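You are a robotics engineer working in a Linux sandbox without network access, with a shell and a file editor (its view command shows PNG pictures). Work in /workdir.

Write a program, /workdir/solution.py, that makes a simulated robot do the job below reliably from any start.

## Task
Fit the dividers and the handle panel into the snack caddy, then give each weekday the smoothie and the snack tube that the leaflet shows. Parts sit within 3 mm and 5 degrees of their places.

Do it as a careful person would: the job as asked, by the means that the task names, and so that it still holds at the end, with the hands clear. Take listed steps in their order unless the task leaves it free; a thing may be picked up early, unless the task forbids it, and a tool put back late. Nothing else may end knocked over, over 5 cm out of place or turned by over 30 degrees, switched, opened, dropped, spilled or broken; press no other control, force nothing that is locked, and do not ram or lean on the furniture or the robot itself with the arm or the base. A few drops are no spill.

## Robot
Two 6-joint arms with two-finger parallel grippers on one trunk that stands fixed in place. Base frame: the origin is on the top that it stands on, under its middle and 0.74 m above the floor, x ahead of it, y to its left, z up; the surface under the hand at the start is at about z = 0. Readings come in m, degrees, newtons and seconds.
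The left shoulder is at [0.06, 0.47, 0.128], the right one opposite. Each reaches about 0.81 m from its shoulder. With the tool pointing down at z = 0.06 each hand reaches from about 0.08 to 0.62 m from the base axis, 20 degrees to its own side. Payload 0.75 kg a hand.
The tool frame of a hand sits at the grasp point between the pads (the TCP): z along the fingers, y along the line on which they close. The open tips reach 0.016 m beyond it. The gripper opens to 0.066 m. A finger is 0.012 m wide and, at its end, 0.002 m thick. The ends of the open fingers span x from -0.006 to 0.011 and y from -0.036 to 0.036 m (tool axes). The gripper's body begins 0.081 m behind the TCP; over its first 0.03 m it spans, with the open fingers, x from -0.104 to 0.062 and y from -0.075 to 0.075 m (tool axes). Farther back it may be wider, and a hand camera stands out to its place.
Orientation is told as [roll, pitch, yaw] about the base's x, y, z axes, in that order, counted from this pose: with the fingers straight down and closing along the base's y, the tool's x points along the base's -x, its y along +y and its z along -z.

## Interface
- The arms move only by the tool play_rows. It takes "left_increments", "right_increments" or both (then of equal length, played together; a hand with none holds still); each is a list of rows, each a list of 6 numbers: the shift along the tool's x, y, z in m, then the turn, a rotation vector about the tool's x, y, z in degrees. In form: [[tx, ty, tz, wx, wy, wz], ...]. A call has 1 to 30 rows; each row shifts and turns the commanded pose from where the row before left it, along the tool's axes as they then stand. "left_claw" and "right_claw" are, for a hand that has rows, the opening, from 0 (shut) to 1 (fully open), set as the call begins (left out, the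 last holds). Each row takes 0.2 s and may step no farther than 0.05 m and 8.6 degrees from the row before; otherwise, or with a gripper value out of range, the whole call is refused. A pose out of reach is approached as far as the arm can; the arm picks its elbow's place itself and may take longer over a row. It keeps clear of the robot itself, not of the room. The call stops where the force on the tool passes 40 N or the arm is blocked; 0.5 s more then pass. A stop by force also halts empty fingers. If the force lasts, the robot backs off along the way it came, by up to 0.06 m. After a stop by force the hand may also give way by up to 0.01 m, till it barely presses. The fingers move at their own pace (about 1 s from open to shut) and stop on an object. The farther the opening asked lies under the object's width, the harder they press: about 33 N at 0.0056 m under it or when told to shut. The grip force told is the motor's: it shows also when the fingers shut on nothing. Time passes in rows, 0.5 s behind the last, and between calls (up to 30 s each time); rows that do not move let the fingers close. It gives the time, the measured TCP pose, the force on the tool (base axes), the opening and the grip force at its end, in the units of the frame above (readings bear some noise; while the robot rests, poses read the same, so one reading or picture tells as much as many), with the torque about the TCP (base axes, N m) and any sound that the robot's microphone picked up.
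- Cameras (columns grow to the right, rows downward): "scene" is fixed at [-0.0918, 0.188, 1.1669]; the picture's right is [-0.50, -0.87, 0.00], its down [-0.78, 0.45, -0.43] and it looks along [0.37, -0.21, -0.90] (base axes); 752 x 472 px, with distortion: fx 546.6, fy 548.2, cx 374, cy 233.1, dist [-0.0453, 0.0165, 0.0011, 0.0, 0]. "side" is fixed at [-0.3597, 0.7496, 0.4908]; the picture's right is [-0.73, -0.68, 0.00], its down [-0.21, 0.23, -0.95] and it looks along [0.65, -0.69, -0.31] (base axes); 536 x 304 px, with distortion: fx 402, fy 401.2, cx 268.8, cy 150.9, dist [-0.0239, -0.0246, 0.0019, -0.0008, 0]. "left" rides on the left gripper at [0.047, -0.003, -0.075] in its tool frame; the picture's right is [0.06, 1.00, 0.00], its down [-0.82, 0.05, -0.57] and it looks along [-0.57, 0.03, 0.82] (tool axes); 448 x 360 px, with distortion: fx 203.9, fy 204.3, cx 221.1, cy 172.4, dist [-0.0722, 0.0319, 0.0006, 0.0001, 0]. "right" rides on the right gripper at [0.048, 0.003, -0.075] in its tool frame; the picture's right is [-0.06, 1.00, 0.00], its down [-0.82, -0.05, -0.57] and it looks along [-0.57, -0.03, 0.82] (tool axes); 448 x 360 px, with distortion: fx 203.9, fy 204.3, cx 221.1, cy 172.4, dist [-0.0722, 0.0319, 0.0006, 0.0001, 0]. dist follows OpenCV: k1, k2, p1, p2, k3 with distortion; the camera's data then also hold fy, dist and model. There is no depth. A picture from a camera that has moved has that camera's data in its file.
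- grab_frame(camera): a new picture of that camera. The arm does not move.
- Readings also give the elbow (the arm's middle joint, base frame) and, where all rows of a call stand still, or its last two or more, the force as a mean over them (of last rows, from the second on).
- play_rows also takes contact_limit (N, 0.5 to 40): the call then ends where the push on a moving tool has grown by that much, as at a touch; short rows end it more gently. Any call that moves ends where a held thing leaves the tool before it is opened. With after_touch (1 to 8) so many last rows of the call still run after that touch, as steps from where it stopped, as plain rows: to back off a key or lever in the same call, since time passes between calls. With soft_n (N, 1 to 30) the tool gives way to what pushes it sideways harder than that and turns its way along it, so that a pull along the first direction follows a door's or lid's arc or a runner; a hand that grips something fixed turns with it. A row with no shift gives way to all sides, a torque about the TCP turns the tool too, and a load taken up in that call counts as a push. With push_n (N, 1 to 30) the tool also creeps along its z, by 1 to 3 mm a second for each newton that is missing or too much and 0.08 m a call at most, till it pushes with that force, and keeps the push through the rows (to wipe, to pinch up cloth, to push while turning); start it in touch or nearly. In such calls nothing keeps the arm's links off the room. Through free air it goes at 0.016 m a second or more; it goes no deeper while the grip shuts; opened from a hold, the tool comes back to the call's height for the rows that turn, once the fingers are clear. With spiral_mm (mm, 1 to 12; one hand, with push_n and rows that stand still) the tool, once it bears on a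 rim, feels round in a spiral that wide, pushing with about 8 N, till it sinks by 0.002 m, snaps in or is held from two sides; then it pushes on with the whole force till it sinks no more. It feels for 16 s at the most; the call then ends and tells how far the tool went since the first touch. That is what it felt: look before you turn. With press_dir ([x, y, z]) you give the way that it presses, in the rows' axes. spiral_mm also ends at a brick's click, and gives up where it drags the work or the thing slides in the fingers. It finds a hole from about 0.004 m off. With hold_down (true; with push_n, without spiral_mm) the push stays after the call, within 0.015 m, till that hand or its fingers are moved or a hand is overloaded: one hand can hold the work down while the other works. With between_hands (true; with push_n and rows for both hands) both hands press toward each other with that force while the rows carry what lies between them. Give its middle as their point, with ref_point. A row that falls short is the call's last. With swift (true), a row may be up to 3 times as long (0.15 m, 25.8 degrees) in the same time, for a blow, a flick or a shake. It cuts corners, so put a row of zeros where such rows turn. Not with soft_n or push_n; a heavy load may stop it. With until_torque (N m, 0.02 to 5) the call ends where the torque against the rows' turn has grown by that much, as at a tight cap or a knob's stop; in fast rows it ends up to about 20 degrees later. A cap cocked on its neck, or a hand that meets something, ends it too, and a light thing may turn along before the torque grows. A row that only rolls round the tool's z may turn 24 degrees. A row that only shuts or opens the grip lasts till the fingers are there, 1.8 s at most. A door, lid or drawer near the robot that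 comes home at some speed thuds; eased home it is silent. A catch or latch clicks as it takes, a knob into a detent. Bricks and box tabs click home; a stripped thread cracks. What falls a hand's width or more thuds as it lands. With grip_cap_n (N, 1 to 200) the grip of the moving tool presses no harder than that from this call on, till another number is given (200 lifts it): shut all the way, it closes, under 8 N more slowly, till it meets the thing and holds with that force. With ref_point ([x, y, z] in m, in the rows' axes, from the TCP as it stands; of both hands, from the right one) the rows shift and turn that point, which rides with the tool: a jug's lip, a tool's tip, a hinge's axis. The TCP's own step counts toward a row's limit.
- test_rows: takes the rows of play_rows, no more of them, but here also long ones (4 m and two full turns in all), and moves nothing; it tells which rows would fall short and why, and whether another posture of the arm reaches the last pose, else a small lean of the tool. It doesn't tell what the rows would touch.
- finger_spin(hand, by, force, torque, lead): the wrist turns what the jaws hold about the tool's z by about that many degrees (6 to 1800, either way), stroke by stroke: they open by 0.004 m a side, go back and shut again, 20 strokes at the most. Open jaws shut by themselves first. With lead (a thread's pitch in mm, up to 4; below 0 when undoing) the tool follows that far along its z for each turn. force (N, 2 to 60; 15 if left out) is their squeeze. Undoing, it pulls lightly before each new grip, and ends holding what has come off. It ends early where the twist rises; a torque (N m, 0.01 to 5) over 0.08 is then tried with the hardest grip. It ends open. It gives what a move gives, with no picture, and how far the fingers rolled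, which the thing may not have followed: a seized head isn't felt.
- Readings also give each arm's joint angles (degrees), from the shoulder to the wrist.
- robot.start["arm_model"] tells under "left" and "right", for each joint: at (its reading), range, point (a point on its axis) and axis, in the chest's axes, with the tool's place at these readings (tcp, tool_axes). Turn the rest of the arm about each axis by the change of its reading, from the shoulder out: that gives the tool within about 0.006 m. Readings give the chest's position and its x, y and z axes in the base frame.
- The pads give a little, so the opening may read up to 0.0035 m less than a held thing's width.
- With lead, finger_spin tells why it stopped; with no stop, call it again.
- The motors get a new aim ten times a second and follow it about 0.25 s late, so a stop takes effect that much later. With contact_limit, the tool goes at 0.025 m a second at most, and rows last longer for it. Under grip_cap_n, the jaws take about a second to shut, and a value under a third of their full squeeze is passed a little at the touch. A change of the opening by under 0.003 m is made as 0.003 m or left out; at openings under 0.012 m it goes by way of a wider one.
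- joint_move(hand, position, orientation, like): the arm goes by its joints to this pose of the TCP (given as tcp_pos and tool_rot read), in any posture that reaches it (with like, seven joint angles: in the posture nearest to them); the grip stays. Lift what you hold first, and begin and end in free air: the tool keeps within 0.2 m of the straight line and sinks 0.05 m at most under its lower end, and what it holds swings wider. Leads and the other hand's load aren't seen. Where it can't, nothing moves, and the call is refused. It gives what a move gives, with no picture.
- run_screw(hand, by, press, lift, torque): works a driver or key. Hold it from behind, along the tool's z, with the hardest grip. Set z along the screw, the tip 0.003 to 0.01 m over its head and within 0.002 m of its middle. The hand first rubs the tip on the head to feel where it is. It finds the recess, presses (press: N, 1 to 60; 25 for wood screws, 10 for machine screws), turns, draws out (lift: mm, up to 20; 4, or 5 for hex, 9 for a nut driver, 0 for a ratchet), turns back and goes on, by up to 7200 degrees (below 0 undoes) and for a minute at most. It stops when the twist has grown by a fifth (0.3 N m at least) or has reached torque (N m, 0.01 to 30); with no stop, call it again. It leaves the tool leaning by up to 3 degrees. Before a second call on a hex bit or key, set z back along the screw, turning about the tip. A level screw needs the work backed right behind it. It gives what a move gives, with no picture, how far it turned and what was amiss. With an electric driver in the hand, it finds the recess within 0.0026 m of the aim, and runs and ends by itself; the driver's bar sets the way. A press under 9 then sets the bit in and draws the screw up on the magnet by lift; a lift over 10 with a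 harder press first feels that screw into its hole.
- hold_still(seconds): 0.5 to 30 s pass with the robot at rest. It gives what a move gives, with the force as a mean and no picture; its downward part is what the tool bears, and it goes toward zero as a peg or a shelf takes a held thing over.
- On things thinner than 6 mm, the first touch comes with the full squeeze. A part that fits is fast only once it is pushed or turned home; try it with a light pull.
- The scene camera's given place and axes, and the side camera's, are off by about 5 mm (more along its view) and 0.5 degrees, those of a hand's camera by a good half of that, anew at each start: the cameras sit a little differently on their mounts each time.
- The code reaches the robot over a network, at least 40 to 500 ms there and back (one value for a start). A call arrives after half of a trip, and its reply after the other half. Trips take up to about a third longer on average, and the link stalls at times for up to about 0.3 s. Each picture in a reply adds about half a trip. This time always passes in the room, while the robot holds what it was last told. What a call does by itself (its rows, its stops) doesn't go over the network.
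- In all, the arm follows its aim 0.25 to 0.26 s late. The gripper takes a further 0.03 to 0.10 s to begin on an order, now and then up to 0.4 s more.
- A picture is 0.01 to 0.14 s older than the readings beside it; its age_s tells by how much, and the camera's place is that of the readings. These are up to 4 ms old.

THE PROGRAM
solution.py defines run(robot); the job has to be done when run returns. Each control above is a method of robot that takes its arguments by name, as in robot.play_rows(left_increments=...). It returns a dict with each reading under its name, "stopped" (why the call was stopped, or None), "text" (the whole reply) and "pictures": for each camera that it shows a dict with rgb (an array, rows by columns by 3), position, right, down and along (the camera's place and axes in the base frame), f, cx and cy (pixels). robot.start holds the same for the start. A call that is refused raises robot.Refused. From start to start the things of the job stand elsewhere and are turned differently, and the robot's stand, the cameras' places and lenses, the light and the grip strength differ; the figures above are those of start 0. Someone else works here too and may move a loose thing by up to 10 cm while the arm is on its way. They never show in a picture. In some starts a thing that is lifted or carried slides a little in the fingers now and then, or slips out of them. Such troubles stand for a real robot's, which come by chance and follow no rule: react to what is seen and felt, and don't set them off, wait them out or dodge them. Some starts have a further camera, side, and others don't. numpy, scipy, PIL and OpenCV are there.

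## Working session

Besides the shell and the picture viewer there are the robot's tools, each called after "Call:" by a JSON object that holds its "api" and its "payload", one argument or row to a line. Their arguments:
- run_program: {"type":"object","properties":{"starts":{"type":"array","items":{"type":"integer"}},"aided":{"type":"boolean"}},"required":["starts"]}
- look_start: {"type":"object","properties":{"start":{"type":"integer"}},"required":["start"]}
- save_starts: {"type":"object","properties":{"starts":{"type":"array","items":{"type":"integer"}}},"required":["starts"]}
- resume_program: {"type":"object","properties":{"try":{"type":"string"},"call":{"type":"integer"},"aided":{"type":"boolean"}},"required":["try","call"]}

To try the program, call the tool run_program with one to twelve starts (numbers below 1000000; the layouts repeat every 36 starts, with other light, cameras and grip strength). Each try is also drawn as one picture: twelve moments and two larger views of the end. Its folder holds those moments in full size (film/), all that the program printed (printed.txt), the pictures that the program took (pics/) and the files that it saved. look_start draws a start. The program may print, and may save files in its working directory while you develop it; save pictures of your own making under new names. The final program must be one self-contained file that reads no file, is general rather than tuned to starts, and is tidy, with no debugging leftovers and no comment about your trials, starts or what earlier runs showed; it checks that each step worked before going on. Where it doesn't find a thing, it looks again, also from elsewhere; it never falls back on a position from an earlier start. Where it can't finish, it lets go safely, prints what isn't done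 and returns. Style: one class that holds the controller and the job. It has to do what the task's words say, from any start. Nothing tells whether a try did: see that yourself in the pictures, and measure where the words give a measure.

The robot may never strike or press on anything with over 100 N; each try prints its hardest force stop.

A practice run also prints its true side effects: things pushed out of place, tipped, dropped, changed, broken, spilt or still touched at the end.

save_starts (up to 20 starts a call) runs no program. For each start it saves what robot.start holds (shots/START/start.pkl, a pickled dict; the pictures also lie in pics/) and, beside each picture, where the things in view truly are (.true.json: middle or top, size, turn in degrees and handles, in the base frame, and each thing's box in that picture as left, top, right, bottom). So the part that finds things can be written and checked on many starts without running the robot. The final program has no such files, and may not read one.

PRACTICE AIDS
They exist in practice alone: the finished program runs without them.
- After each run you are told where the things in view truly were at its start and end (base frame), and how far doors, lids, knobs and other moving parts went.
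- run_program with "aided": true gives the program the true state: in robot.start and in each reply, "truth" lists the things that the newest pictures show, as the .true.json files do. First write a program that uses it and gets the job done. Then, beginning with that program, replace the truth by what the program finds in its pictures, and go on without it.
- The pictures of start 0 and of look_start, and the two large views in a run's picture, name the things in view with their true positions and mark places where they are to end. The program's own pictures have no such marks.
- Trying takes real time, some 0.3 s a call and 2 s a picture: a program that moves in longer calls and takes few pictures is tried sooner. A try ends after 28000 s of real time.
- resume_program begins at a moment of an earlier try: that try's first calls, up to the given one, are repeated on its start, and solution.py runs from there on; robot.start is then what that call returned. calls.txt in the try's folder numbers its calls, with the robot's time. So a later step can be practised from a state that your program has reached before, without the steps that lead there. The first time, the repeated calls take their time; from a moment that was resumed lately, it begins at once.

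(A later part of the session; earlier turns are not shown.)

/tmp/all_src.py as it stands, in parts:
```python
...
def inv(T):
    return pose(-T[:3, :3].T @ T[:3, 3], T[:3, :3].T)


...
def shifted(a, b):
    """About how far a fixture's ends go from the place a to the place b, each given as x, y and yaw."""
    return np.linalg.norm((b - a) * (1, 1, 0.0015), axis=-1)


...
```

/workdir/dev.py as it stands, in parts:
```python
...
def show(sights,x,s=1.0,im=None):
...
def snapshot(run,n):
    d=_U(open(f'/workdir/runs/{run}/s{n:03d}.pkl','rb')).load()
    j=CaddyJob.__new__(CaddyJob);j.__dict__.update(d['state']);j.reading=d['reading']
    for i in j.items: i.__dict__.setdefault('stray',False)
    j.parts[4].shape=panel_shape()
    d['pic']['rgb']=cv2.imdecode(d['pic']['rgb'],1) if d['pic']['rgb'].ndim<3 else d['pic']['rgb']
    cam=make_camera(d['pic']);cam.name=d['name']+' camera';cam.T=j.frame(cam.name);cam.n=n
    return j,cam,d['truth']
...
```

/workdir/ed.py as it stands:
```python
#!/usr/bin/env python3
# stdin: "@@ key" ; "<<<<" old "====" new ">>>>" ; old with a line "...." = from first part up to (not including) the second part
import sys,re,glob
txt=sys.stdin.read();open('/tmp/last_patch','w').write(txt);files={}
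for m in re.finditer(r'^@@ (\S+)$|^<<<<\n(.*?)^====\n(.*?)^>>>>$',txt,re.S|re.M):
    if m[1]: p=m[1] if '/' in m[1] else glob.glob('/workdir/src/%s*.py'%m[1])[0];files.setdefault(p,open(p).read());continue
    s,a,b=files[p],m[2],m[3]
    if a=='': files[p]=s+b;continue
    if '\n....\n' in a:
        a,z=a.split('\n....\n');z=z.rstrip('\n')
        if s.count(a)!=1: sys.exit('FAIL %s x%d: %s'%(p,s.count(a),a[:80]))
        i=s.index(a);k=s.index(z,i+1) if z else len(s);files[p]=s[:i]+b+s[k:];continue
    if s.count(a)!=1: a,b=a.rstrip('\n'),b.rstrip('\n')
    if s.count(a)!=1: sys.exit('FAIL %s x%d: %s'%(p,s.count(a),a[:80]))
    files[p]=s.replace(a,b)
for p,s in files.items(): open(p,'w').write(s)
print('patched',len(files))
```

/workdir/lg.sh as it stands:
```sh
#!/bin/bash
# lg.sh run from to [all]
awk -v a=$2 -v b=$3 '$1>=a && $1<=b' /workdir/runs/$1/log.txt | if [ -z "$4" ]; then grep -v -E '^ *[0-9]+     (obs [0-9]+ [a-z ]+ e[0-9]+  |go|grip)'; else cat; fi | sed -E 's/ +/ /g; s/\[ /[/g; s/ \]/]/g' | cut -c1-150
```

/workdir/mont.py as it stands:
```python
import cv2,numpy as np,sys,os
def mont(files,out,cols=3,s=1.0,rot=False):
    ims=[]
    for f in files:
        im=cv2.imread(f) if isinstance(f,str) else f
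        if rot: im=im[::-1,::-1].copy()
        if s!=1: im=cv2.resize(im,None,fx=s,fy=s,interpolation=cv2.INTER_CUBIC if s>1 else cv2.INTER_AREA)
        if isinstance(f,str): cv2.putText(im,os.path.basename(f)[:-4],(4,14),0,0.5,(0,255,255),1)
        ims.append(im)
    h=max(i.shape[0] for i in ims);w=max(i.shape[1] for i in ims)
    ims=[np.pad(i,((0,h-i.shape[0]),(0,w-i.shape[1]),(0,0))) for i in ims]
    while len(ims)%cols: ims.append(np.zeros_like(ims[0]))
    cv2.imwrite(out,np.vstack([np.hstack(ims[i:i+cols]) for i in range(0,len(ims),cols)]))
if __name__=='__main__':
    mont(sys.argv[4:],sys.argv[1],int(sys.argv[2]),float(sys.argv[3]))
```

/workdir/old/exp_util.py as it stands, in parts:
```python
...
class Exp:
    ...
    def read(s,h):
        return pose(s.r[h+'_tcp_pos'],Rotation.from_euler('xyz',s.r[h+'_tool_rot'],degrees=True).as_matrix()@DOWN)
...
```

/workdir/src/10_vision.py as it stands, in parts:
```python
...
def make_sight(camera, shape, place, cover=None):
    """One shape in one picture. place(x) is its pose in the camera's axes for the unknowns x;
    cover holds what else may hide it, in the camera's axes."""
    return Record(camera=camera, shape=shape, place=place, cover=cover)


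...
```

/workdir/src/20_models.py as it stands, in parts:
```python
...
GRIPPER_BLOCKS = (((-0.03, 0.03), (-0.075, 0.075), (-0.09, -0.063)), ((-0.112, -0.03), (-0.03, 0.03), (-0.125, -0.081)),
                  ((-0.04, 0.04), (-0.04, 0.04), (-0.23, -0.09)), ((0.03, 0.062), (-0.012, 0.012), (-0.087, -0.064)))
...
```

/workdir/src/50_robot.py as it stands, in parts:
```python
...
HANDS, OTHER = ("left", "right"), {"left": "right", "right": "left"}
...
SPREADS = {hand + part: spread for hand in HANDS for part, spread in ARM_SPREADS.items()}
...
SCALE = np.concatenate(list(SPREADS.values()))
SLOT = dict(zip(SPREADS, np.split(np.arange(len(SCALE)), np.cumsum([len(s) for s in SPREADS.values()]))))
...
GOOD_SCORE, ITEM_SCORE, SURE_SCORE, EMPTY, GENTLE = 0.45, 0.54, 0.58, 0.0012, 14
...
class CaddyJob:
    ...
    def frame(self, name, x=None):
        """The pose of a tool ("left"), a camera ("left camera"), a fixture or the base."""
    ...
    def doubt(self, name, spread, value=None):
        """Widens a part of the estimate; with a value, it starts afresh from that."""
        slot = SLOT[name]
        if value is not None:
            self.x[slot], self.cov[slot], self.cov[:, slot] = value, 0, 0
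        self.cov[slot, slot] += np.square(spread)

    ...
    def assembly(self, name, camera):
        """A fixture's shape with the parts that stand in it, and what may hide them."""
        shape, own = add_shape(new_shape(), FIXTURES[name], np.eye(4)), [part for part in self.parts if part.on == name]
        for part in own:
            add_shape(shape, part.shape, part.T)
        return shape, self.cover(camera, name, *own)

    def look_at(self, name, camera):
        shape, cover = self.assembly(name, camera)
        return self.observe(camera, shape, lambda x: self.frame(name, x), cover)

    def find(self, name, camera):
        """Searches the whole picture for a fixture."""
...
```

Call:
{"api": "run_program", "payload": {
  "starts": [97,100,102,103,105,72,73,74],
  "aided": true
}}

```text
start 97: the program ran to its end; ended at 760 s after 415 calls; force stops 0; side effects: none; picture: runs/026_start97/film.png
truly, at the start (base frame, m): snack caddy middle [0.235, -0.043, 0.028], turned -176.0 degrees; divider middle [0.293, 0.342, 0.034], turned 0.0 degrees; divider middle [0.293, 0.282, 0.034], turned 0.0 degrees; divider middle [0.293, 0.222, 0.034], turned 0.0 degrees; divider middle [0.293, 0.162, 0.034], turned 0.0 degrees; handle panel middle [0.408, 0.252, 0.072], turned -90.0 degrees; strawberry smoothie middle [0.408, -0.315, 0.059], turned -105.0 degrees; mango smoothie middle [0.333, -0.249, 0.059], turned -96.0 degrees; blueberry smoothie middle [0.325, -0.322, 0.059], turned -72.0 degrees; strawberry smoothie middle [0.311, -0.555, 0.019], turned 1.0 degrees; mango smoothie middle [0.423, -0.396, 0.059], turned -158.0 degrees; raisin tube middle [0.251, -0.358, 0.05], turned 169.0 degrees; pistachio tube middle [0.307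, -0.411, 0.05], turned -84.0 degrees; apricot tube middle [0.108, -0.319, 0.041], turned -151.0 degrees; cashew tube middle [0.451, -0.169, 0.041], turned 116.0 degrees; almond tube middle [0.241, -0.224, 0.05], turned -133.0 degrees
truly, at the end (base frame, m): snack caddy middle [0.233, -0.037, 0.028], turned -176.0 degrees; divider middle [0.158, -0.042, 0.031], turned -86.0 degrees; divider middle [0.208, -0.039, 0.031], turned -86.0 degrees; divider middle [0.257, -0.035, 0.031], turned -86.0 degrees; divider middle [0.308, -0.032, 0.031], turned -86.0 degrees; handle panel middle [0.233, -0.037, 0.069], turned -176.0 degrees; strawberry smoothie middle [0.335, -0.055, 0.056], turned -86.0 degrees; mango smoothie middle [0.136, -0.066, 0.056], turned -62.0 degrees; blueberry smoothie middle [0.234, -0.062, 0.056], turned 172.0 degrees; strawberry smoothie middle [0.186, -0.067, 0.056], turned -150.0 degrees; mango smoothie middle [0.285, -0.057, 0.056], turned -64.0 degrees; raisin tube middle [0.331, -0.004, 0.047], turned -173.0 degrees; pistachio tube middle [0.28, -0.007, 0.047], turned -36.0 degrees; apricot tube middle [0.231, -0.013, 0.047], turned -147.0 degrees; cashew tube middle [0.183, -0.013, 0.047], turned -179.0 degrees; almond tube middle [0.131, -0.016, 0.047], turned -54.0 degrees
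OK worst 4.1

start 100: the program ran to its end; ended at 680 s after 408 calls; force stops 0; side effects: none; picture: runs/026_start100/film.png
truly, at the start (base frame, m): snack caddy middle [0.252, -0.066, 0.028], turned -29.0 degrees; divider middle [0.293, 0.342, 0.034], turned 0.0 degrees; divider middle [0.293, 0.282, 0.034], turned 0.0 degrees; divider middle [0.293, 0.222, 0.034], turned 0.0 degrees; divider middle [0.293, 0.162, 0.034], turned 0.0 degrees; handle panel middle [0.408, 0.252, 0.072], turned -90.0 degrees; strawberry smoothie middle [0.416, -0.316, 0.059], turned -100.0 degrees; mango smoothie middle [0.336, -0.257, 0.059], turned -91.0 degrees; blueberry smoothie middle [0.41, -0.25, 0.059], turned -82.0 degrees; strawberry smoothie middle [0.333, -0.458, 0.059], turned 134.0 degrees; mango smoothie middle [0.422, -0.382, 0.059], turned -64.0 degrees; raisin tube middle [0.251, -0.339, 0.05], turned -118.0 degrees; pistachio tube middle [0.348, -0.389, 0.05], turned -79.0 degrees; apricot tube middle [0.168, -0.385, 0.041], turned 103.0 degrees; cashew tube middle [0.342, -0.323, 0.05], turned -95.0 degrees; almond tube middle [0.267, -0.25, 0.05], turned 82.0 degrees
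truly, at the end (base frame, m): snack caddy middle [0.254, -0.068, 0.028], turned -29.0 degrees; divider middle [0.276, -0.08, 0.031], turned -119.0 degrees; divider middle [0.32, -0.104, 0.031], turned -119.0 degrees; divider middle [0.232, -0.056, 0.031], turned -119.0 degrees; divider middle [0.189, -0.032, 0.031], turned -119.0 degrees; handle panel middle [0.255, -0.069, 0.069], turned 151.0 degrees; strawberry smoothie middle [0.311, -0.069, 0.056], turned -68.0 degrees; mango smoothie middle [0.223, -0.02, 0.056], turned -74.0 degrees; blueberry smoothie middle [0.266, -0.047, 0.056], turned -50.0 degrees; strawberry smoothie middle [0.179, 0.002, 0.056], turned -164.0 degrees; mango smoothie middle [0.354, -0.093, 0.056], turned -17.0 degrees; raisin tube middle [0.154, -0.043, 0.047], turned 94.0 degrees; pistachio tube middle [0.198, -0.065, 0.047], turned -48.0 degrees; apricot tube middle [0.243, -0.09, 0.047], turned 120.0 degrees; cashew tube middle [0.288, -0.115, 0.047], turned -44.0 degrees; almond tube middle [0.329, -0.138, 0.047], turned 145.0 degrees
OK worst 2.9

start 102: the program ran to its end; ended at 279 s after 104 calls; force stops 0; side effects: none; picture: runs/026_start102/film.png
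truly, at the start (base frame, m): snack caddy middle [0.243, -0.075, 0.028], turned -179.0 degrees; divider middle [0.293, 0.342, 0.034], turned 0.0 degrees; divider middle [0.293, 0.282, 0.034], turned 0.0 degrees; divider middle [0.293, 0.222, 0.034], turned 0.0 degrees; divider middle [0.293, 0.162, 0.034], turned 0.0 degrees; handle panel middle [0.408, 0.252, 0.072], turned -90.0 degrees; strawberry smoothie middle [0.426, -0.181, 0.05], turned 61.0 degrees; mango smoothie middle [0.322, -0.233, 0.059], turned 36.0 degrees; blueberry smoothie middle [0.428, -0.269, 0.059], turned -108.0 degrees; strawberry smoothie middle [0.253, -0.552, 0.019], turned 176.0 degrees; mango smoothie middle [0.434, -0.378, 0.059], turned -37.0 degrees; raisin tube middle [0.137, -0.304, 0.041], turned 3.0 degrees; pistachio tube middle [0.312, -0.411, 0.05], turned -146.0 degrees; apricot tube middle [0.256, -0.32, 0.05], turned 76.0 degrees; cashew tube middle [0.353, -0.309, 0.05], turned -85.0 degrees; almond tube middle [0.258, -0.249, 0.05], turned -108.0 degrees
truly, at the end (base frame, m): snack caddy middle [0.248, -0.047, 0.028], turned 173.0 degrees; divider middle [0.293, 0.344, 0.034], turned 0.0 degrees; divider middle [0.293, 0.284, 0.034], turned 0.0 degrees; divider middle [0.293, 0.224, 0.034], turned 0.0 degrees; divider middle [0.289, 0.164, 0.034], turned -1.0 degrees; handle panel middle [0.408, 0.253, 0.072], turned -90.0 degrees; strawberry smoothie middle [0.426, -0.181, 0.05], turned 61.0 degrees; mango smoothie middle [0.322, -0.233, 0.059], turned 36.0 degrees; blueberry smoothie middle [0.428, -0.269, 0.059], turned -108.0 degrees; strawberry smoothie middle [0.253, -0.552, 0.019], turned 176.0 degrees; mango smoothie middle [0.434, -0.378, 0.059],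 turned -37.0 degrees; raisin tube middle [0.137, -0.304, 0.041], turned 3.0 degrees; pistachio tube middle [0.312, -0.411, 0.05], turned -146.0 degrees; apricot tube middle [0.256, -0.32, 0.05], turned 76.0 degrees; cashew tube middle [0.353, -0.309, 0.05], turned -85.0 degrees; almond tube middle [0.258, -0.249, 0.05], turned -108.0 degrees
96 the caddy is not where it was
124 the caddy is not where it was
146 the caddy is not where it was
168 the caddy is not where it was
189 the caddy is not where it was
211 the caddy is not where it was
231 the caddy is not where it was
252 the caddy is not where it was
Not done, as the caddy is not where it was. Not in the caddy: divider, divider, divider, divider, handle panel, blueberry smoothie, mango smoothie, strawberry smoothie, strawberry smoothie, mango smoothie, apricot tube, pistachio tube, cashew tube, raisin tube, almond tube
252 put back
BAD 15 div 394/0; div 334/0; div 274/0; div 214/0; han 340/0; str 126/0; man 156/0; blu 268/0; str 477/90; man 330/0; rai 344/0; pis 383/0; apr 298/0; cas 330/0; alm 262/0 worst 0.0

start 103: the program ran to its end; ended at 810 s after 414 calls; force stops 0; side effects: none; picture: runs/026_start103/film.png
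truly, at the start (base frame, m): snack caddy middle [0.231, -0.008, 0.028], turned 22.0 degrees; divider middle [0.293, 0.342, 0.034], turned 0.0 degrees; divider middle [0.293, 0.282, 0.034], turned 0.0 degrees; divider middle [0.293, 0.222, 0.034], turned 0.0 degrees; divider middle [0.293, 0.162, 0.034], turned 0.0 degrees; handle panel middle [0.408, 0.252, 0.072], turned -90.0 degrees; strawberry smoothie middle [0.414, -0.307, 0.059], turned 106.0 degrees; mango smoothie middle [0.323, -0.195, 0.05], turned -49.0 degrees; blueberry smoothie middle [0.409, -0.17, 0.05], turned 85.0 degrees; strawberry smoothie middle [0.237, -0.444, 0.059], turned -78.0 degrees; mango smoothie middle [0.408, -0.381, 0.059], turned -69.0 degrees; raisin tube middle [0.07, -0.34, 0.041], turned 79.0 degrees; pistachio tube middle [0.333, -0.381, 0.05], turned -84.0 degrees; apricot tube middle [0.079, -0.267, 0.041], turned 166.0 degrees; cashew tube middle [0.226, -0.239, 0.05], turned 45.0 degrees; almond tube middle [0.437, -0.238, 0.05], turned 109.0 degrees
truly, at the end (base frame, m): snack caddy middle [0.231, -0.008, 0.028], turned 21.0 degrees; divider middle [0.162, -0.035, 0.031], turned -69.0 degrees; divider middle [0.208, -0.017, 0.031], turned -68.0 degrees; divider middle [0.255, 0.001, 0.031], turned -68.0 degrees; divider middle [0.301, 0.019, 0.031], turned -69.0 degrees; handle panel middle [0.232, -0.008, 0.069], turned -159.0 degrees; strawberry smoothie middle [0.13, -0.02, 0.056], turned 143.0 degrees; mango smoothie middle [0.317, 0.056, 0.056], turned -43.0 degrees; blueberry smoothie middle [0.222, 0.018, 0.056], turned 151.0 degrees; strawberry smoothie middle [0.269, 0.034, 0.056], turned -15.0 degrees; mango smoothie middle [0.176, -0.002, 0.056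], turned 27.0 degrees; raisin tube middle [0.149, -0.068, 0.047], turned -50.0 degrees; pistachio tube middle [0.195, -0.051, 0.047], turned -56.0 degrees; apricot tube middle [0.242, -0.029, 0.047], turned -23.0 degrees; cashew tube middle [0.287, -0.014, 0.047], turned 6.0 degrees; almond tube middle [0.337, 0.008, 0.047], turned 145.0 degrees
601  row 5 (right hand): the held thing left the tool
OK worst 5.6

start 105: the program ran to its end; ended at 861 s after 436 calls; force stops 0; side effects: none; picture: runs/026_start105/film.png
truly, at the start (base frame, m): snack caddy middle [0.281, -0.052, 0.028], turned -105.0 degrees; divider middle [0.293, 0.342, 0.034], turned 0.0 degrees; divider middle [0.293, 0.282, 0.034], turned 0.0 degrees; divider middle [0.293, 0.222, 0.034], turned 0.0 degrees; divider middle [0.293, 0.162, 0.034], turned 0.0 degrees; handle panel middle [0.408, 0.252, 0.072], turned -90.0 degrees; strawberry smoothie middle [0.343, -0.415, 0.059], turned -12.0 degrees; mango smoothie middle [0.319, -0.248, 0.059], turned -7.0 degrees; blueberry smoothie middle [0.44, -0.174, 0.05], turned -167.0 degrees; strawberry smoothie middle [0.325, -0.562, 0.019], turned 175.0 degrees; mango smoothie middle [0.41, -0.435, 0.059], turned -92.0 degrees; raisin tube middle [0.288, -0.355, 0.05], turned 89.0 degrees; pistachio tube middle [0.438, -0.254, 0.05], turned -119.0 degrees; apricot tube middle [0.136, -0.29, 0.041], turned 62.0 degrees; cashew tube middle [0.229, -0.42, 0.05], turned -60.0 degrees; almond tube middle [0.258, -0.249, 0.05], turned -108.0 degrees
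truly, at the end (base frame, m): snack caddy middle [0.286, -0.052, 0.028], turned -113.0 degrees; divider middle [0.256, -0.121, 0.031], turned -23.0 degrees; divider middle [0.276, -0.075, 0.031], turned -23.0 degrees; divider middle [0.296, -0.029, 0.031], turned -23.0 degrees; divider middle [0.315, 0.017, 0.031], turned -23.0 degrees; handle panel middle [0.286, -0.052, 0.069], turned 67.0 degrees; strawberry smoothie middle [0.349, 0.03, 0.056], turned 39.0 degrees; mango smoothie middle [0.329, -0.015, 0.056], turned -77.0 degrees; blueberry smoothie middle [0.306, -0.061, 0.056], turned 125.0 degrees; strawberry smoothie middle [0.289, -0.108, 0.056], turned 139.0 degrees; mango smoothie middle [0.272, -0.151, 0.056], turned -41.0 degrees; raisin tube middle [0.301, 0.053, 0.047], turned -99.0 degrees; pistachio tube middle [0.282, 0.005, 0.047], turned -39.0 degrees; apricot tube middle [0.26, -0.041, 0.047], turned 113.0 degrees; cashew tube middle [0.243, -0.086, 0.047], turned -114.0 degrees; almond tube middle [0.222, -0.132, 0.047], turned -41.0 degrees
OK worst 4.1

start 72: the program ran to its end; ended at 1040 s after 493 calls; force stops 0; side effects: none; picture: runs/026_start72/film.png
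truly, at the start (base frame, m): snack caddy middle [0.218, -0.07, 0.028], turned 13.0 degrees; divider middle [0.293, 0.342, 0.034], turned 0.0 degrees; divider middle [0.293, 0.282, 0.034], turned 0.0 degrees; divider middle [0.293, 0.222, 0.034], turned 0.0 degrees; divider middle [0.293, 0.162, 0.034], turned 0.0 degrees; handle panel middle [0.408, 0.252, 0.072], turned -90.0 degrees; strawberry smoothie middle [0.408, -0.315, 0.059], turned -105.0 degrees; mango smoothie middle [0.417, -0.169, 0.05], turned 98.0 degrees; blueberry smoothie middle [0.331, -0.337, 0.059], turned -11.0 degrees; strawberry smoothie middle [0.478, -0.554, 0.02], turned 3.0 degrees; mango smoothie middle [0.408, -0.381, 0.059], turned -69.0 degrees; raisin tube middle [0.171, -0.257, 0.018], turned -91.0 degrees; pistachio tube middle [0.272, -0.426, 0.05], turned -71.0 degrees; apricot tube middle [0.071, -0.334, 0.041], turned 2.0 degrees; cashew tube middle [0.342, -0.241, 0.05], turned 7.0 degrees; almond tube middle [0.432, -0.23, 0.05], turned -101.0 degrees
truly, at the end (base frame, m): snack caddy middle [0.219, -0.028, 0.028], turned 3.0 degrees; divider middle [0.145, -0.032, 0.031], turned -87.0 degrees; divider middle [0.195, -0.03, 0.031], turned -87.0 degrees; divider middle [0.244, -0.027, 0.031], turned -87.0 degrees; divider middle [0.294, -0.024, 0.031], turned -87.0 degrees; handle panel middle [0.219, -0.028, 0.069], turned -177.0 degrees; strawberry smoothie middle [0.268, 0.0, 0.056], turned -40.0 degrees; mango smoothie middle [0.317, 0.004, 0.056], turned 116.0 degrees; blueberry smoothie middle [0.218, -0.003, 0.056], turned 52.0 degrees; strawberry smoothie middle [0.119, -0.008, 0.056], turned 141.0 degrees; mango smoothie middle [0.17, -0.005, 0.056],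 turned 13.0 degrees; raisin tube middle [0.122, -0.059, 0.047], turned -34.0 degrees; pistachio tube middle [0.171, -0.056, 0.047], turned -19.0 degrees; apricot tube middle [0.223, -0.053, 0.047], turned -146.0 degrees; cashew tube middle [0.27, -0.051, 0.047], turned 85.0 degrees; almond tube middle [0.32, -0.05, 0.047], turned 7.0 degrees
457  row 5 (right hand): the held thing left the tool
750  row 5 (right hand): the held thing left the tool
OK worst 2.9

start 73: the program ran to its end; ended at 976 s after 479 calls; force stops 0; side effects: none; picture: runs/026_start73/film.png
truly, at the start (base frame, m): snack caddy middle [0.267, 0.021, 0.028], turned 170.0 degrees; divider middle [0.293, 0.342, 0.034], turned 0.0 degrees; divider middle [0.293, 0.282, 0.034], turned 0.0 degrees; divider middle [0.293, 0.222, 0.034], turned 0.0 degrees; divider middle [0.293, 0.162, 0.034], turned 0.0 degrees; handle panel middle [0.408, 0.252, 0.072], turned -90.0 degrees; strawberry smoothie middle [0.52, -0.39, 0.02], turned 93.0 degrees; mango smoothie middle [0.435, -0.177, 0.05], turned 99.0 degrees; blueberry smoothie middle [0.408, -0.249, 0.059], turned -87.0 degrees; strawberry smoothie middle [0.29, -0.476, 0.059], turned -28.0 degrees; mango smoothie middle [0.394, -0.401, 0.059], turned -4.0 degrees; raisin tube middle [0.162, -0.259, 0.041], turned -157.0 degrees; pistachio tube middle [0.333, -0.381, 0.05], turned -84.0 degrees; apricot tube middle [0.253, -0.35, 0.05], turned 82.0 degrees; cashew tube middle [0.333, -0.315, 0.05], turned -100.0 degrees; almond tube middle [0.29, -0.249, 0.05], turned -112.0 degrees
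truly, at the end (base frame, m): snack caddy middle [0.267, 0.021, 0.028], turned 170.0 degrees; divider middle [0.194, 0.034, 0.031], turned -100.0 degrees; divider middle [0.243, 0.025, 0.031], turned -100.0 degrees; divider middle [0.292, 0.017, 0.031], turned -100.0 degrees; divider middle [0.341, 0.008, 0.031], turned -100.0 degrees; handle panel middle [0.268, 0.021, 0.069], turned -10.0 degrees; strawberry smoothie middle [0.214, 0.004, 0.056], turned 118.0 degrees; mango smoothie middle [0.167, 0.017, 0.056], turned 135.0 degrees; blueberry smoothie middle [0.263, -0.003, 0.056], turned -40.0 degrees; strawberry smoothie middle [0.361, -0.022, 0.056], turned 52.0 degrees; mango smoothie middle [0.312, -0.012, 0.056], turned 76.0 degrees; raisin tube middle [0.368, 0.025, 0.047], turned 13.0 degrees; pistachio tube middle [0.323, 0.035, 0.047], turned -48.0 degrees; apricot tube middle [0.274, 0.046, 0.047], turned 102.0 degrees; cashew tube middle [0.224, 0.054, 0.047], turned -23.0 degrees; almond tube middle [0.173, 0.066, 0.047], turned -102.0 degrees
643  row 5 (right hand): the held thing left the tool
774  row 4 (right hand): the held thing left the tool
OK worst 5.2

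start 74: the program ran to its end; ended at 737 s after 395 calls; force stops 0; side effects: none; picture: runs/026_start74/film.png
truly, at the start (base frame, m): snack caddy middle [0.309, -0.027, 0.028], turned -18.0 degrees; divider middle [0.293, 0.342, 0.034], turned 0.0 degrees; divider middle [0.293, 0.282, 0.034], turned 0.0 degrees; divider middle [0.293, 0.222, 0.034], turned 0.0 degrees; divider middle [0.293, 0.162, 0.034], turned 0.0 degrees; handle panel middle [0.408, 0.252, 0.072], turned -90.0 degrees; strawberry smoothie middle [0.378, -0.314, 0.059], turned -179.0 degrees; mango smoothie middle [0.333, -0.249, 0.059], turned -96.0 degrees; blueberry smoothie middle [0.408, -0.249, 0.059], turned -87.0 degrees; strawberry smoothie middle [0.382, -0.467, 0.059], turned -111.0 degrees; mango smoothie middle [0.408, -0.381, 0.059], turned -69.0 degrees; raisin tube middle [0.058, -0.259, 0.041], turned 28.0 degrees; pistachio tube middle [0.345, -0.392, 0.05], turned 70.0 degrees; apricot tube middle [0.255, -0.345, 0.05], turned 168.0 degrees; cashew tube middle [0.319, -0.321, 0.05], turned -57.0 degrees; almond tube middle [0.258, -0.249, 0.05], turned -108.0 degrees
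truly, at the end (base frame, m): snack caddy middle [0.309, -0.029, 0.028], turned -18.0 degrees; divider middle [0.238, -0.006, 0.031], turned -108.0 degrees; divider middle [0.286, -0.022, 0.031], turned -108.0 degrees; divider middle [0.333, -0.037, 0.031], turned -108.0 degrees; divider middle [0.38, -0.052, 0.031], turned -108.0 degrees; handle panel middle [0.309, -0.03, 0.069], turned 162.0 degrees; strawberry smoothie middle [0.364, -0.02, 0.056], turned -170.0 degrees; mango smoothie middle [0.27, 0.011, 0.056], turned -54.0 degrees; blueberry smoothie middle [0.317, -0.006, 0.056], turned -45.0 degrees; strawberry smoothie middle [0.223, 0.025, 0.056], turned -33.0 degrees; mango smoothie middle [0.413, -0.036, 0.056], turned -11.0 degrees; raisin tube middle [0.208, -0.023, 0.047], turned 101.0 degrees; pistachio tube middle [0.253, -0.038, 0.047], turned 101.0 degrees; apricot tube middle [0.303, -0.052, 0.047], turned 75.0 degrees; cashew tube middle [0.35, -0.068, 0.047], turned 15.0 degrees; almond tube middle [0.397, -0.084, 0.047], turned -126.0 degrees
OK worst 2.7
```

```bash
cd /workdir && ./lg.sh 026_start102 0 150 all | grep -v ' go ' | head -90; echo; grep -E 'DRAG|dragged|find caddy|STEP' runs/026_start72/log.txt | head -20
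```

```text
 0 STEP get_ready cpu 1
 0 obs 1 scene e4 0.62/177 [0.1 2.8 0.5] [-0.5 -0. 0.3]
 0 find table 1 True [349. -52.2] 0.1
 7 obs 2 scene e4 0.65/209 [0.1 0.4 -0.] [-0. 0. 0.]
 7 find table 2 True [349.4 -51.1] 0.0
 7 obs 3 scene e8 0.93/216 [-0. -0.1 -0.1] [0.1 -0. 0.]
 7 find leaflet 3 True [470.5 -81.1] -90.4
 7 obs 4 scene e262 0.65/166 [-1. -0.4 -0.2] [-0. -0. -0.]
 7 find rack 4 True [293.8 249.8] 0.2
 7 obs 5 scene e66 0.78/143 [-0.5 0.3 -0.] [0. 0. 0.]
 7 find caddy 5 True [244. -77.4] 1.6
 7 obs 7 left e6 0.98/137 [1.1 3. 1.] [0. 0.1 -0.]
 7 obs 8 right e6 0.98/122 [-3.4 -1. 6.7] [0. 0. -0.2]
 7 STEP read_leaflet cpu 11
 22 obs 9 right e8 0.84/278 [-9.2 -9.3 8.8] [2.4 1.3 0.7]
 22 plan ['blu', 'man', 'str', 'str', 'man', 'apr', 'pis', 'cas', 'rai', 'alm']
 24 obs 10 right e8 0.66/240 [-0.5 0.5 0.7] [0.4 -0. -0.1]
 24 plan ['blu', 'man', 'str', 'str', 'man', 'apr', 'pis', 'cas', 'rai', 'alm']
 24 STEP find_snacks cpu 11
 28 survey 11 scene blu:new[416. -279.] man:new[421. -389.] str_:new[239. -508.] str:new[408. -188.] man:new[308. -243.] apr:new[241. -330.] pis:new[2
 28 obs 12 scene e4 0.72/61 [-0.3 0.4 0.] [-0. 0. -0.]
 28 find board 12 True [315.7 -355.1] -0.0
 28 survey 13 scene blu:10 man:11 str_:0 str:0 man:10 apr:10 pis:10 cas:9 rai:0 alm:10 unknown []
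 28 STEP find_front cpu 23
 45 obs 14 right e66 0.70/285 [5.4 1.9 -2.3] [-0.2 1.3 -0.3]
 45 strip -1.0 -0.055190325
 45 STEP assemble cpu 24
 45 DRAG left [0. 30.] -10.0
 54 obs 15 left e66 0.79/342 [-11.3 -8.8 -1.2] [-1.2 1.8 -3.7]
 60 obs 16 left e66 0.80/194 [-0.7 -0.6 0.6] [0. 0.1 -0.4]
 65 grip left [0] -> 0.0087 33.3
 68 grip left [0.03] -> 0.0275 0.0
 70 obs 17 left e66 0.80/180 [0.1 0.3 0.1] [0. 0.1 0.6]
 79 dragged, off [-0.9 -3.2] 0.7
 79 PICK divider left 20
 84 obs 18 left e262 0.71/236 [11.2 3.6 -1.7] [-0.1 0.3 -0.3]
 86 obs 19 left e262 0.69/214 [0.5 -0.4 0.] [-0.1 0.2 -0.]
 90 grip left [0 200] -> 0.0029 33.5
 96 obs 20 right e66 FAILED 0.76/209 [0. 0. 0.] [0. 0. 0.]
 96 obs 20 right e66 0.77/212 [1.5 5.6 -11.3] [2.5 -0.6 0.7]
 96 find caddy 20 True [255.4 -52.5] 170.6
 96 TROUBLE RuntimeError('the caddy is not where it was')
 101 grip left [0 200] -> 0.0029 33.0
 102 grip right [0.07] -> 0.0661 0.0
 113 obs 21 scene e66 0.71/116 [1.2 -0.2 -0.] [-0. -0. -0.]
 113 find caddy 21 True [238.1 -52.] 172.0
 113 obs 22 scene e226 0.68/153 [-1. -0.5 -0.2] [-0. -0. -0.]
 113 find rack 22 True [286. 249.4] -0.7
 113 STEP assemble cpu 35
 124 obs 23 right e66 FAILED 0.75/218 [0. 0. 0.] [0. 0. 0.]
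 124 obs 23 right e66 0.75/221 [0.8 3. -7.] [1.4 -0.6 0.6]
 124 find caddy 23 True [255. -51.5] 170.8
 124 TROUBLE RuntimeError('the caddy is not where it was')
 129 grip left [0 200] -> 0.0029 32.8
 130 grip right [0.07] -> 0.0661 0.0
 135 obs 24 scene e66 0.72/118 [1.2 -0.2 -0.] [-0. -0. -0.]
 135 find caddy 24 True [237.7 -51.4] 171.9
 135 obs 25 scene e226 0.67/152 [-0.7 -0.3 -0.1] [-0. -0. 0.]
 135 find rack 25 True [286. 250.] -0.8
 135 STEP assemble cpu 44
 146 obs 26 right e66 FAILED 0.75/227 [0. 0. 0.] [0. 0. 0.]
 146 obs 26 right e66 0.76/227 [0.5 2. -4.7] [1. -0.4 0.4]
 146 find caddy 26 True [254.7 -51.3] 170.9
 146 TROUBLE RuntimeError('the caddy is not where it was')
 150 grip left [0 200] -> 0.0029 33.2

    0 STEP get_ready cpu 1
    8   find caddy 5 True [222.6 -62.6] 12.7
    8 STEP read_leaflet cpu 10
   27 STEP find_snacks cpu 11
   32 STEP find_front cpu 23
   50 STEP assemble cpu 24
   50 DRAG right [ 0. 30.] -10.0
   77   dragged, off [-0.1  0.8] 0.1
  340 STEP return_caddy cpu 53
  340 STEP fill cpu 53
  467   find caddy 95 True [223.8 -29. ] 3.0
  467 STEP fill cpu 73
  763   find caddy 137 True [223.5 -28.7] 3.1
  763 STEP fill cpu 130
```

```bash
cd /workdir && cat dev.py | head -70; cat > t57.py <<'E'
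exec(open("dev.py").read())
run=sys.argv[1]
for n in map(int,sys.argv[2:]):
    j,cam,tr=snapshot(run,n)
    print(n,cam.name,'q',j.arms['right'].q.round(0))
    for k in ('right','right slack','right mount','left','scene','caddy','leaflet'):
        s=SLOT[k];f=np.where(SCALE[s]<0.06,1e3,1)
        print('   ',k,(j.x[s]*f).round(2),(np.sqrt(np.diag(j.cov))[s]*f).round(2))
    print([ (t['name'],t['centre'],t['yaw']) for t in tr if 'caddy' in t['name']])
E
python3 t57.py 026_start102 9 10 14 15 20
```

```text
import os;os.environ["OMP_NUM_THREADS"]="1";os.environ["OPENBLAS_NUM_THREADS"]="1"
import glob
_S=os.environ.get('SRC','src');_F='/tmp/all_%s.py'%_S.replace('/','_');_T=''.join(open(f).read() for f in sorted(glob.glob('/workdir/%s/[0-8]*.py'%_S)))
open(_F,'w').write(_T);exec(compile(_T,_F,'exec'))
import pickle,json,time,sys
from mont import mont
cv2.setNumThreads(1)
np.set_printoptions(precision=3,suppress=True,linewidth=200)
def canvas(cam,s=1.0,gamma=0.8):
    im=np.clip((cam.rgb[...,::-1]/255.)**gamma*255,0,255).astype(np.uint8)
    return cv2.resize(im,None,fx=s,fy=s,interpolation=cv2.INTER_CUBIC)
def show(sights,x,s=1.0,im=None):
    cam=sights[0].camera
    if im is None: im=canvas(cam,s)
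    for si in sights:
        if si.camera is not cam: continue
        sample_edges(si,x);o,st=colour_steps(cam,si.pixels,si.normals,si.polarity,3)
        for p,m in zip(si.pixels,(st*np.exp(-0.5*(o/0.9)**2)).max(1)):
            cv2.circle(im,tuple((((p+0.5)*s-0.5)*8).astype(int)),6 if s<2 else 8,(0,255,0) if m>0.4 else (0,0,255),-1,cv2.LINE_AA,3)
    return im
def readpose(r,h): return pose(r[h+'_tcp_pos'],Rotation.from_euler('xyz',r[h+'_tool_rot'],degrees=True).as_matrix()@DOWN)
def start(s): return pickle.load(open(f'/workdir/shots/{s}/start.pkl','rb'))
def truth(s): return json.load(open(f'/workdir/shots/{s}/pics/000_scene.true.json'))['things']
class _U(pickle.Unpickler):
    def find_class(s,m,n): return globals()[n] if m in('__main__','<run_path>') else super().find_class(m,n)
def snapshot(run,n):
    d=_U(open(f'/workdir/runs/{run}/s{n:03d}.pkl','rb')).load()
    j=CaddyJob.__new__(CaddyJob);j.__dict__.update(d['state']);j.reading=d['reading']
    for i in j.items: i.__dict__.setdefault('stray',False)
    j.parts[4].shape=panel_shape()
    d['pic']['rgb']=cv2.imdecode(d['pic']['rgb'],1) if d['pic']['rgb'].ndim<3 else d['pic']['rgb']
    cam=make_camera(d['pic']);cam.name=d['name']+' camera';cam.T=j.frame(cam.name);cam.n=n
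    return j,cam,d['truth']
def stream(f):
    F=open(f,'rb')
    while 1:
        try: yield pickle.load(F)
        except EOFError: return
9 right camera q [34.  9. 85. -6. 70. 21.]
    right [ 0.  0.  0.  0. -0.  0.] [0.8 0.8 0.8 1.7 1.7 2.7]
    right slack [ 0.  0.  0. -0.  0.  0.] [0.12 0.15 0.15 0.45 0.45 0.5 ]
    right mount [ 0.92  0.95 -7.5  -0.05 -0.06  0.15] [0.43 0.44 0.42 0.22 0.21 0.14]
    left [-0. -0. -0.  0.  0. -0.] [0.8 0.8 0.8 1.7 1.7 2.7]
    scene [ 0.17 -0.4  -1.7  -0.24 -0.4   0.4 ] [5.8  5.65 2.56 0.12 0.13 0.2 ]
    caddy [243.98 -77.44   1.56] [6.47 6.3  0.33]
    leaflet [470.21 -80.95 -90.38] [6.49 6.53 0.3 ]
[('snack caddy', [0.243, -0.075, 0.028], -179.0)]
10 right camera q [ 39.  11.  82. -11.  71.  41.]
    right [-0.77  0.61 -0.35  0.29  2.25 -0.19] [0.59 0.46 0.61 0.54 0.59 0.87]
    right slack [-0.01  0.02 -0.01  0.    0.1  -0.  ] [0.12 0.15 0.15 0.45 0.44 0.5 ]
    right mount [ 0.93  1.14 -7.51  0.06 -0.07  0.15] [0.43 0.43 0.42 0.21 0.21 0.14]
    left [-0. -0. -0.  0.  0. -0.] [0.8 0.8 0.8 1.7 1.7 2.7]
    scene [ 6.44 11.93 -7.61 -0.35 -0.32  0.5 ] [3.86 3.85 1.62 0.12 0.12 0.19]
    caddy [226.76 -80.48   1.45] [3.39 3.79 0.32]
    leaflet [452.82 -84.37 -90.53] [3.35 3.86 0.29]
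[('snack caddy', [0.243, -0.075, 0.028], -179.0)]
14 right camera q [ 52. -25. 128.  18.  50. -38.]
    right [-1.17  0.56 -0.3   0.72  2.37 -0.83] [0.57 0.45 0.61 0.45 0.53 0.77]
    right slack [-0.  0.  0.  0.  0. -0.] [0.12 0.15 0.15 0.45 0.45 0.5 ]
    right mount [ 1.03  1.18 -7.51  0.08 -0.12  0.13] [0.43 0.43 0.42 0.21 0.21 0.14]
    left [-0. -0. -0.  0.  0. -0.] [0.8 0.8 0.8 1.7 1.7 2.7]
    scene [ 8.03 12.4  -7.76 -0.35 -0.32  0.48] [3.75 3.81 1.59 0.12 0.12 0.19]
    caddy [225.88 -82.05   1.46] [3.3  3.67 0.32]
    leaflet [451.91 -85.92 -90.47] [3.26 3.73 0.29]
[('snack caddy', [0.243, -0.075, 0.028], -179.0)]
15 left camera q [  1. -28. 104.  -1.  93.   2.]
    right [-1.18  0.52 -0.31  0.69  1.99 -1.39] [0.5  0.39 0.44 0.38 0.44 0.67]
    right slack [ 0.   -0.07 -0.   -0.   -0.   -0.  ] [0.12 0.14 0.15 0.45 0.45 0.5 ]
    right mount [ 1.27  1.19 -7.47  0.1  -0.23  0.11] [0.42 0.42 0.41 0.2  0.21 0.14]
    left [-0. -0. -0.  0.  0. -0.] [0.8 0.8 0.8 1.7 1.7 2.7]
    scene [ 7.06 11.7  -7.33 -0.34 -0.32  0.47] [3.38 3.48 1.42 0.12 0.12 0.19]
    caddy [235.04 -78.15 182.04] [3.31 2.28 0.59]
    leaflet [452.84 -85.3  -90.38] [2.79 3.22 0.28]
[('snack caddy', [0.243, -0.075, 0.028], -179.0)]
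20 right camera q [ 89. -15. 116. -36.  61.  73.]
    right [-1.65  1.04 -0.89  0.69  2.06 -1.46] [0.33 0.34 0.4  0.38 0.43 0.59]
    right slack [ 0.   -0.02  0.   -0.    0.   -0.  ] [0.12 0.15 0.15 0.45 0.45 0.5 ]
    right mount [ 1.35  1.31 -7.47  0.16 -0.27  0.11] [0.42 0.41 0.41 0.2  0.2  0.14]
    left [-1.04  0.13  0.09 -0.62 -0.91 -4.33] [0.29 0.31 0.46 0.29 0.3  0.65]
    scene [ 3.16  6.02 -5.03 -0.33 -0.23  0.87] [2.9  2.87 1.07 0.11 0.12 0.17]
    caddy [242.01 -51.67 172.69] [2.48 1.72 0.74]
    leaflet [459.2  -86.48 -90.85] [1.95 2.06 0.26]
[('snack caddy', [0.248, -0.047, 0.028], 173.0)]
```

```bash
cd /workdir && for r in runs/02[136]_*; do echo -n "$(basename $r) "; grep -E 'obs [0-9]+ (right|scene) e8 ' $r/log.txt | sed -E 's/ +/ /g' | awk '{printf "%s ",$6}'; grep 'find leaflet' $r/log.txt | head -1 | sed -E 's/.*True//'; done; cat > t58.py <<'E'
exec(open("dev.py").read())
run=sys.argv[1];ims=[]
for n in map(int,sys.argv[3:]):
    j,cam,tr=snapshot(run,n);name=sys.argv[2]
    f=j.look_at(name,cam) if name in j.found else j.find(name,cam)
    sh,cov=j.assembly(name,cam)
    ims.append(cv2.resize(show([make_sight(cam,sh,lambda x:inv(j.frame(cam.name))@j.frame(name),cov)],None,1.5),None,fx=1,fy=1))
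h=max(i.shape[0] for i in ims)
cv2.imwrite('v/a.png',np.hstack([np.pad(i,((0,h-i.shape[0]),(0,0),(0,0))) for i in ims]))
E
python3 t58.py 026_start102 leaflet 9 10
```

```text
021_start39 0.95/249 0.90/308 0.90/331  [502.9 -70.9] -83.5
021_start41 0.98/202 0.88/278 0.80/296  [501.2  43.6] -99.5
021_start45 0.94/197 0.90/304 0.89/319  [467.5  21.3] -87.4
021_start47 0.93/210 0.89/293 0.88/316  [ 460.6 -124.8] -83.4
021_start54 0.96/229 0.92/306 0.89/321  [ 485.8 -151.1] -88.9
021_start60 0.96/232 0.84/283 0.83/302  [500.3  -7.8] -94.6
021_start62 0.98/161 0.90/294 0.88/318  [525.1 -33.2] -90.5
021_start65 0.97/199 0.83/283 0.83/298  [498.8  46.1] -95.8
023_start40 0.93/193 0.91/318 0.91/340  [505.8  11.1] -83.8
023_start44 0.94/229 0.92/318 0.90/319  [489.9  11.6] -86.1
023_start48 0.96/172 0.84/284 0.83/300  [462.9 -14.7] -87.1
023_start51 0.97/215 0.92/311 0.91/324  [509.2 -63.2] -85.1
023_start52 0.97/226 0.85/284 0.80/293  [506.9 -45.5] -93.1
023_start53 0.96/201 0.91/304 0.89/322  [504.2 -88.5] -95.3
023_start55 0.97/235 0.84/280 0.81/300  [500.9  -2. ] -87.7
023_start56 0.93/167 0.90/296 0.88/319  [ 502.7 -113.4] -84.7
026_start100 0.95/184 0.92/310 0.90/328  [513.6 -50.4] -93.8
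026_start102 0.93/216 0.84/278 0.66/240  [470.5 -81.1] -90.4
026_start103 0.97/182 0.92/289 0.87/337  [510.8 -60.9] -92.6
026_start105 0.96/258 0.89/291 0.87/320  [524.7  -3.9] -91.5
026_start72 0.94/195 0.86/295 0.86/304  [507.6 -88.6] -80.6
026_start73 0.97/227 0.86/296 0.84/304  [528.6 -27.6] -90.2
026_start74 0.97/187 0.88/276 0.84/300  [512.  -87.4] -93.6
026_start97 0.97/224 0.92/316 0.89/324  [502.  -72.6] -87.4
```

View /workdir/v/a.png

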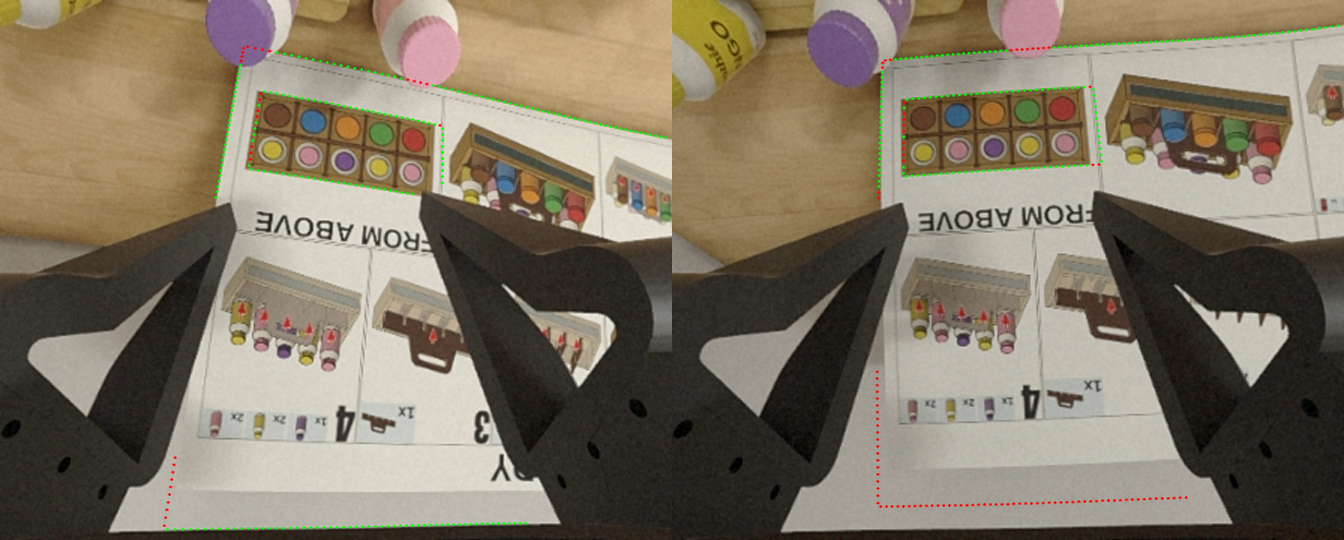

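```bash
cd /workdir && ./ed.py <<'E'
@@ 20
<<<<
    """The fingers at an opening, with or without the gripper's body."""
====
    """The fingers at an opening, with the gripper's whole body or with only their rail."""
>>>>
<<<<
    for block in GRIPPER_BLOCKS if body else ():
====
    for block in GRIPPER_BLOCKS if body else [RAIL]:
>>>>
<<<<
GRIPPER_CORNERS =
====
RAIL = ((-0.03, 0.0085), (-0.075, 0.075), (-0.09, -0.0725))
GRIPPER_CORNERS =
>>>>
@@ 50
<<<<
        if not any(fit and fit.score > SURE_SCORE for fit in fits):
....

    # ------------------------------------------------------------ moving
====
        if any(fit and fit.score > SURE_SCORE for fit in fits):
            return
        if any(self.find(name, camera) for camera in cameras):
            if shifted(before, self.x[SLOT[name]]) < 0.012:
                return
            # Either it has been moved, or the cameras' places are known less well than thought.
            for owner in ("scene", *HANDS):
                self.doubt(owner, np.multiply(SPREADS[owner], 0.5))
        raise RuntimeError(f"the {name} is not where it was")
>>>>
@@ 80
<<<<
                        self.home[2] += 180
====
                    self.home = self.x[SLOT["caddy"]]
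>>>>
E
cat > /tmp/t.py <<'E'
exec(open("dev.py").read())
j,cam,tr=snapshot('026_start102',9)
f=j.look_at('leaflet',cam);print(f.score,f.support,j.x[SLOT['caddy']],j.x[SLOT['right']],j.x[SLOT['scene']])
E
python3 /tmp/t.py; python3 t58.py 026_start102 leaflet 9 3
```

```text
patched 3
0.8272525000990919 264.7208000317094 [ 0.246 -0.08   1.55 ] [ 0.171 -0.018 -0.032 -1.976 -0.055  1.022] [ 0.002 -0.003 -0.001 -0.223 -0.382  0.398]
```

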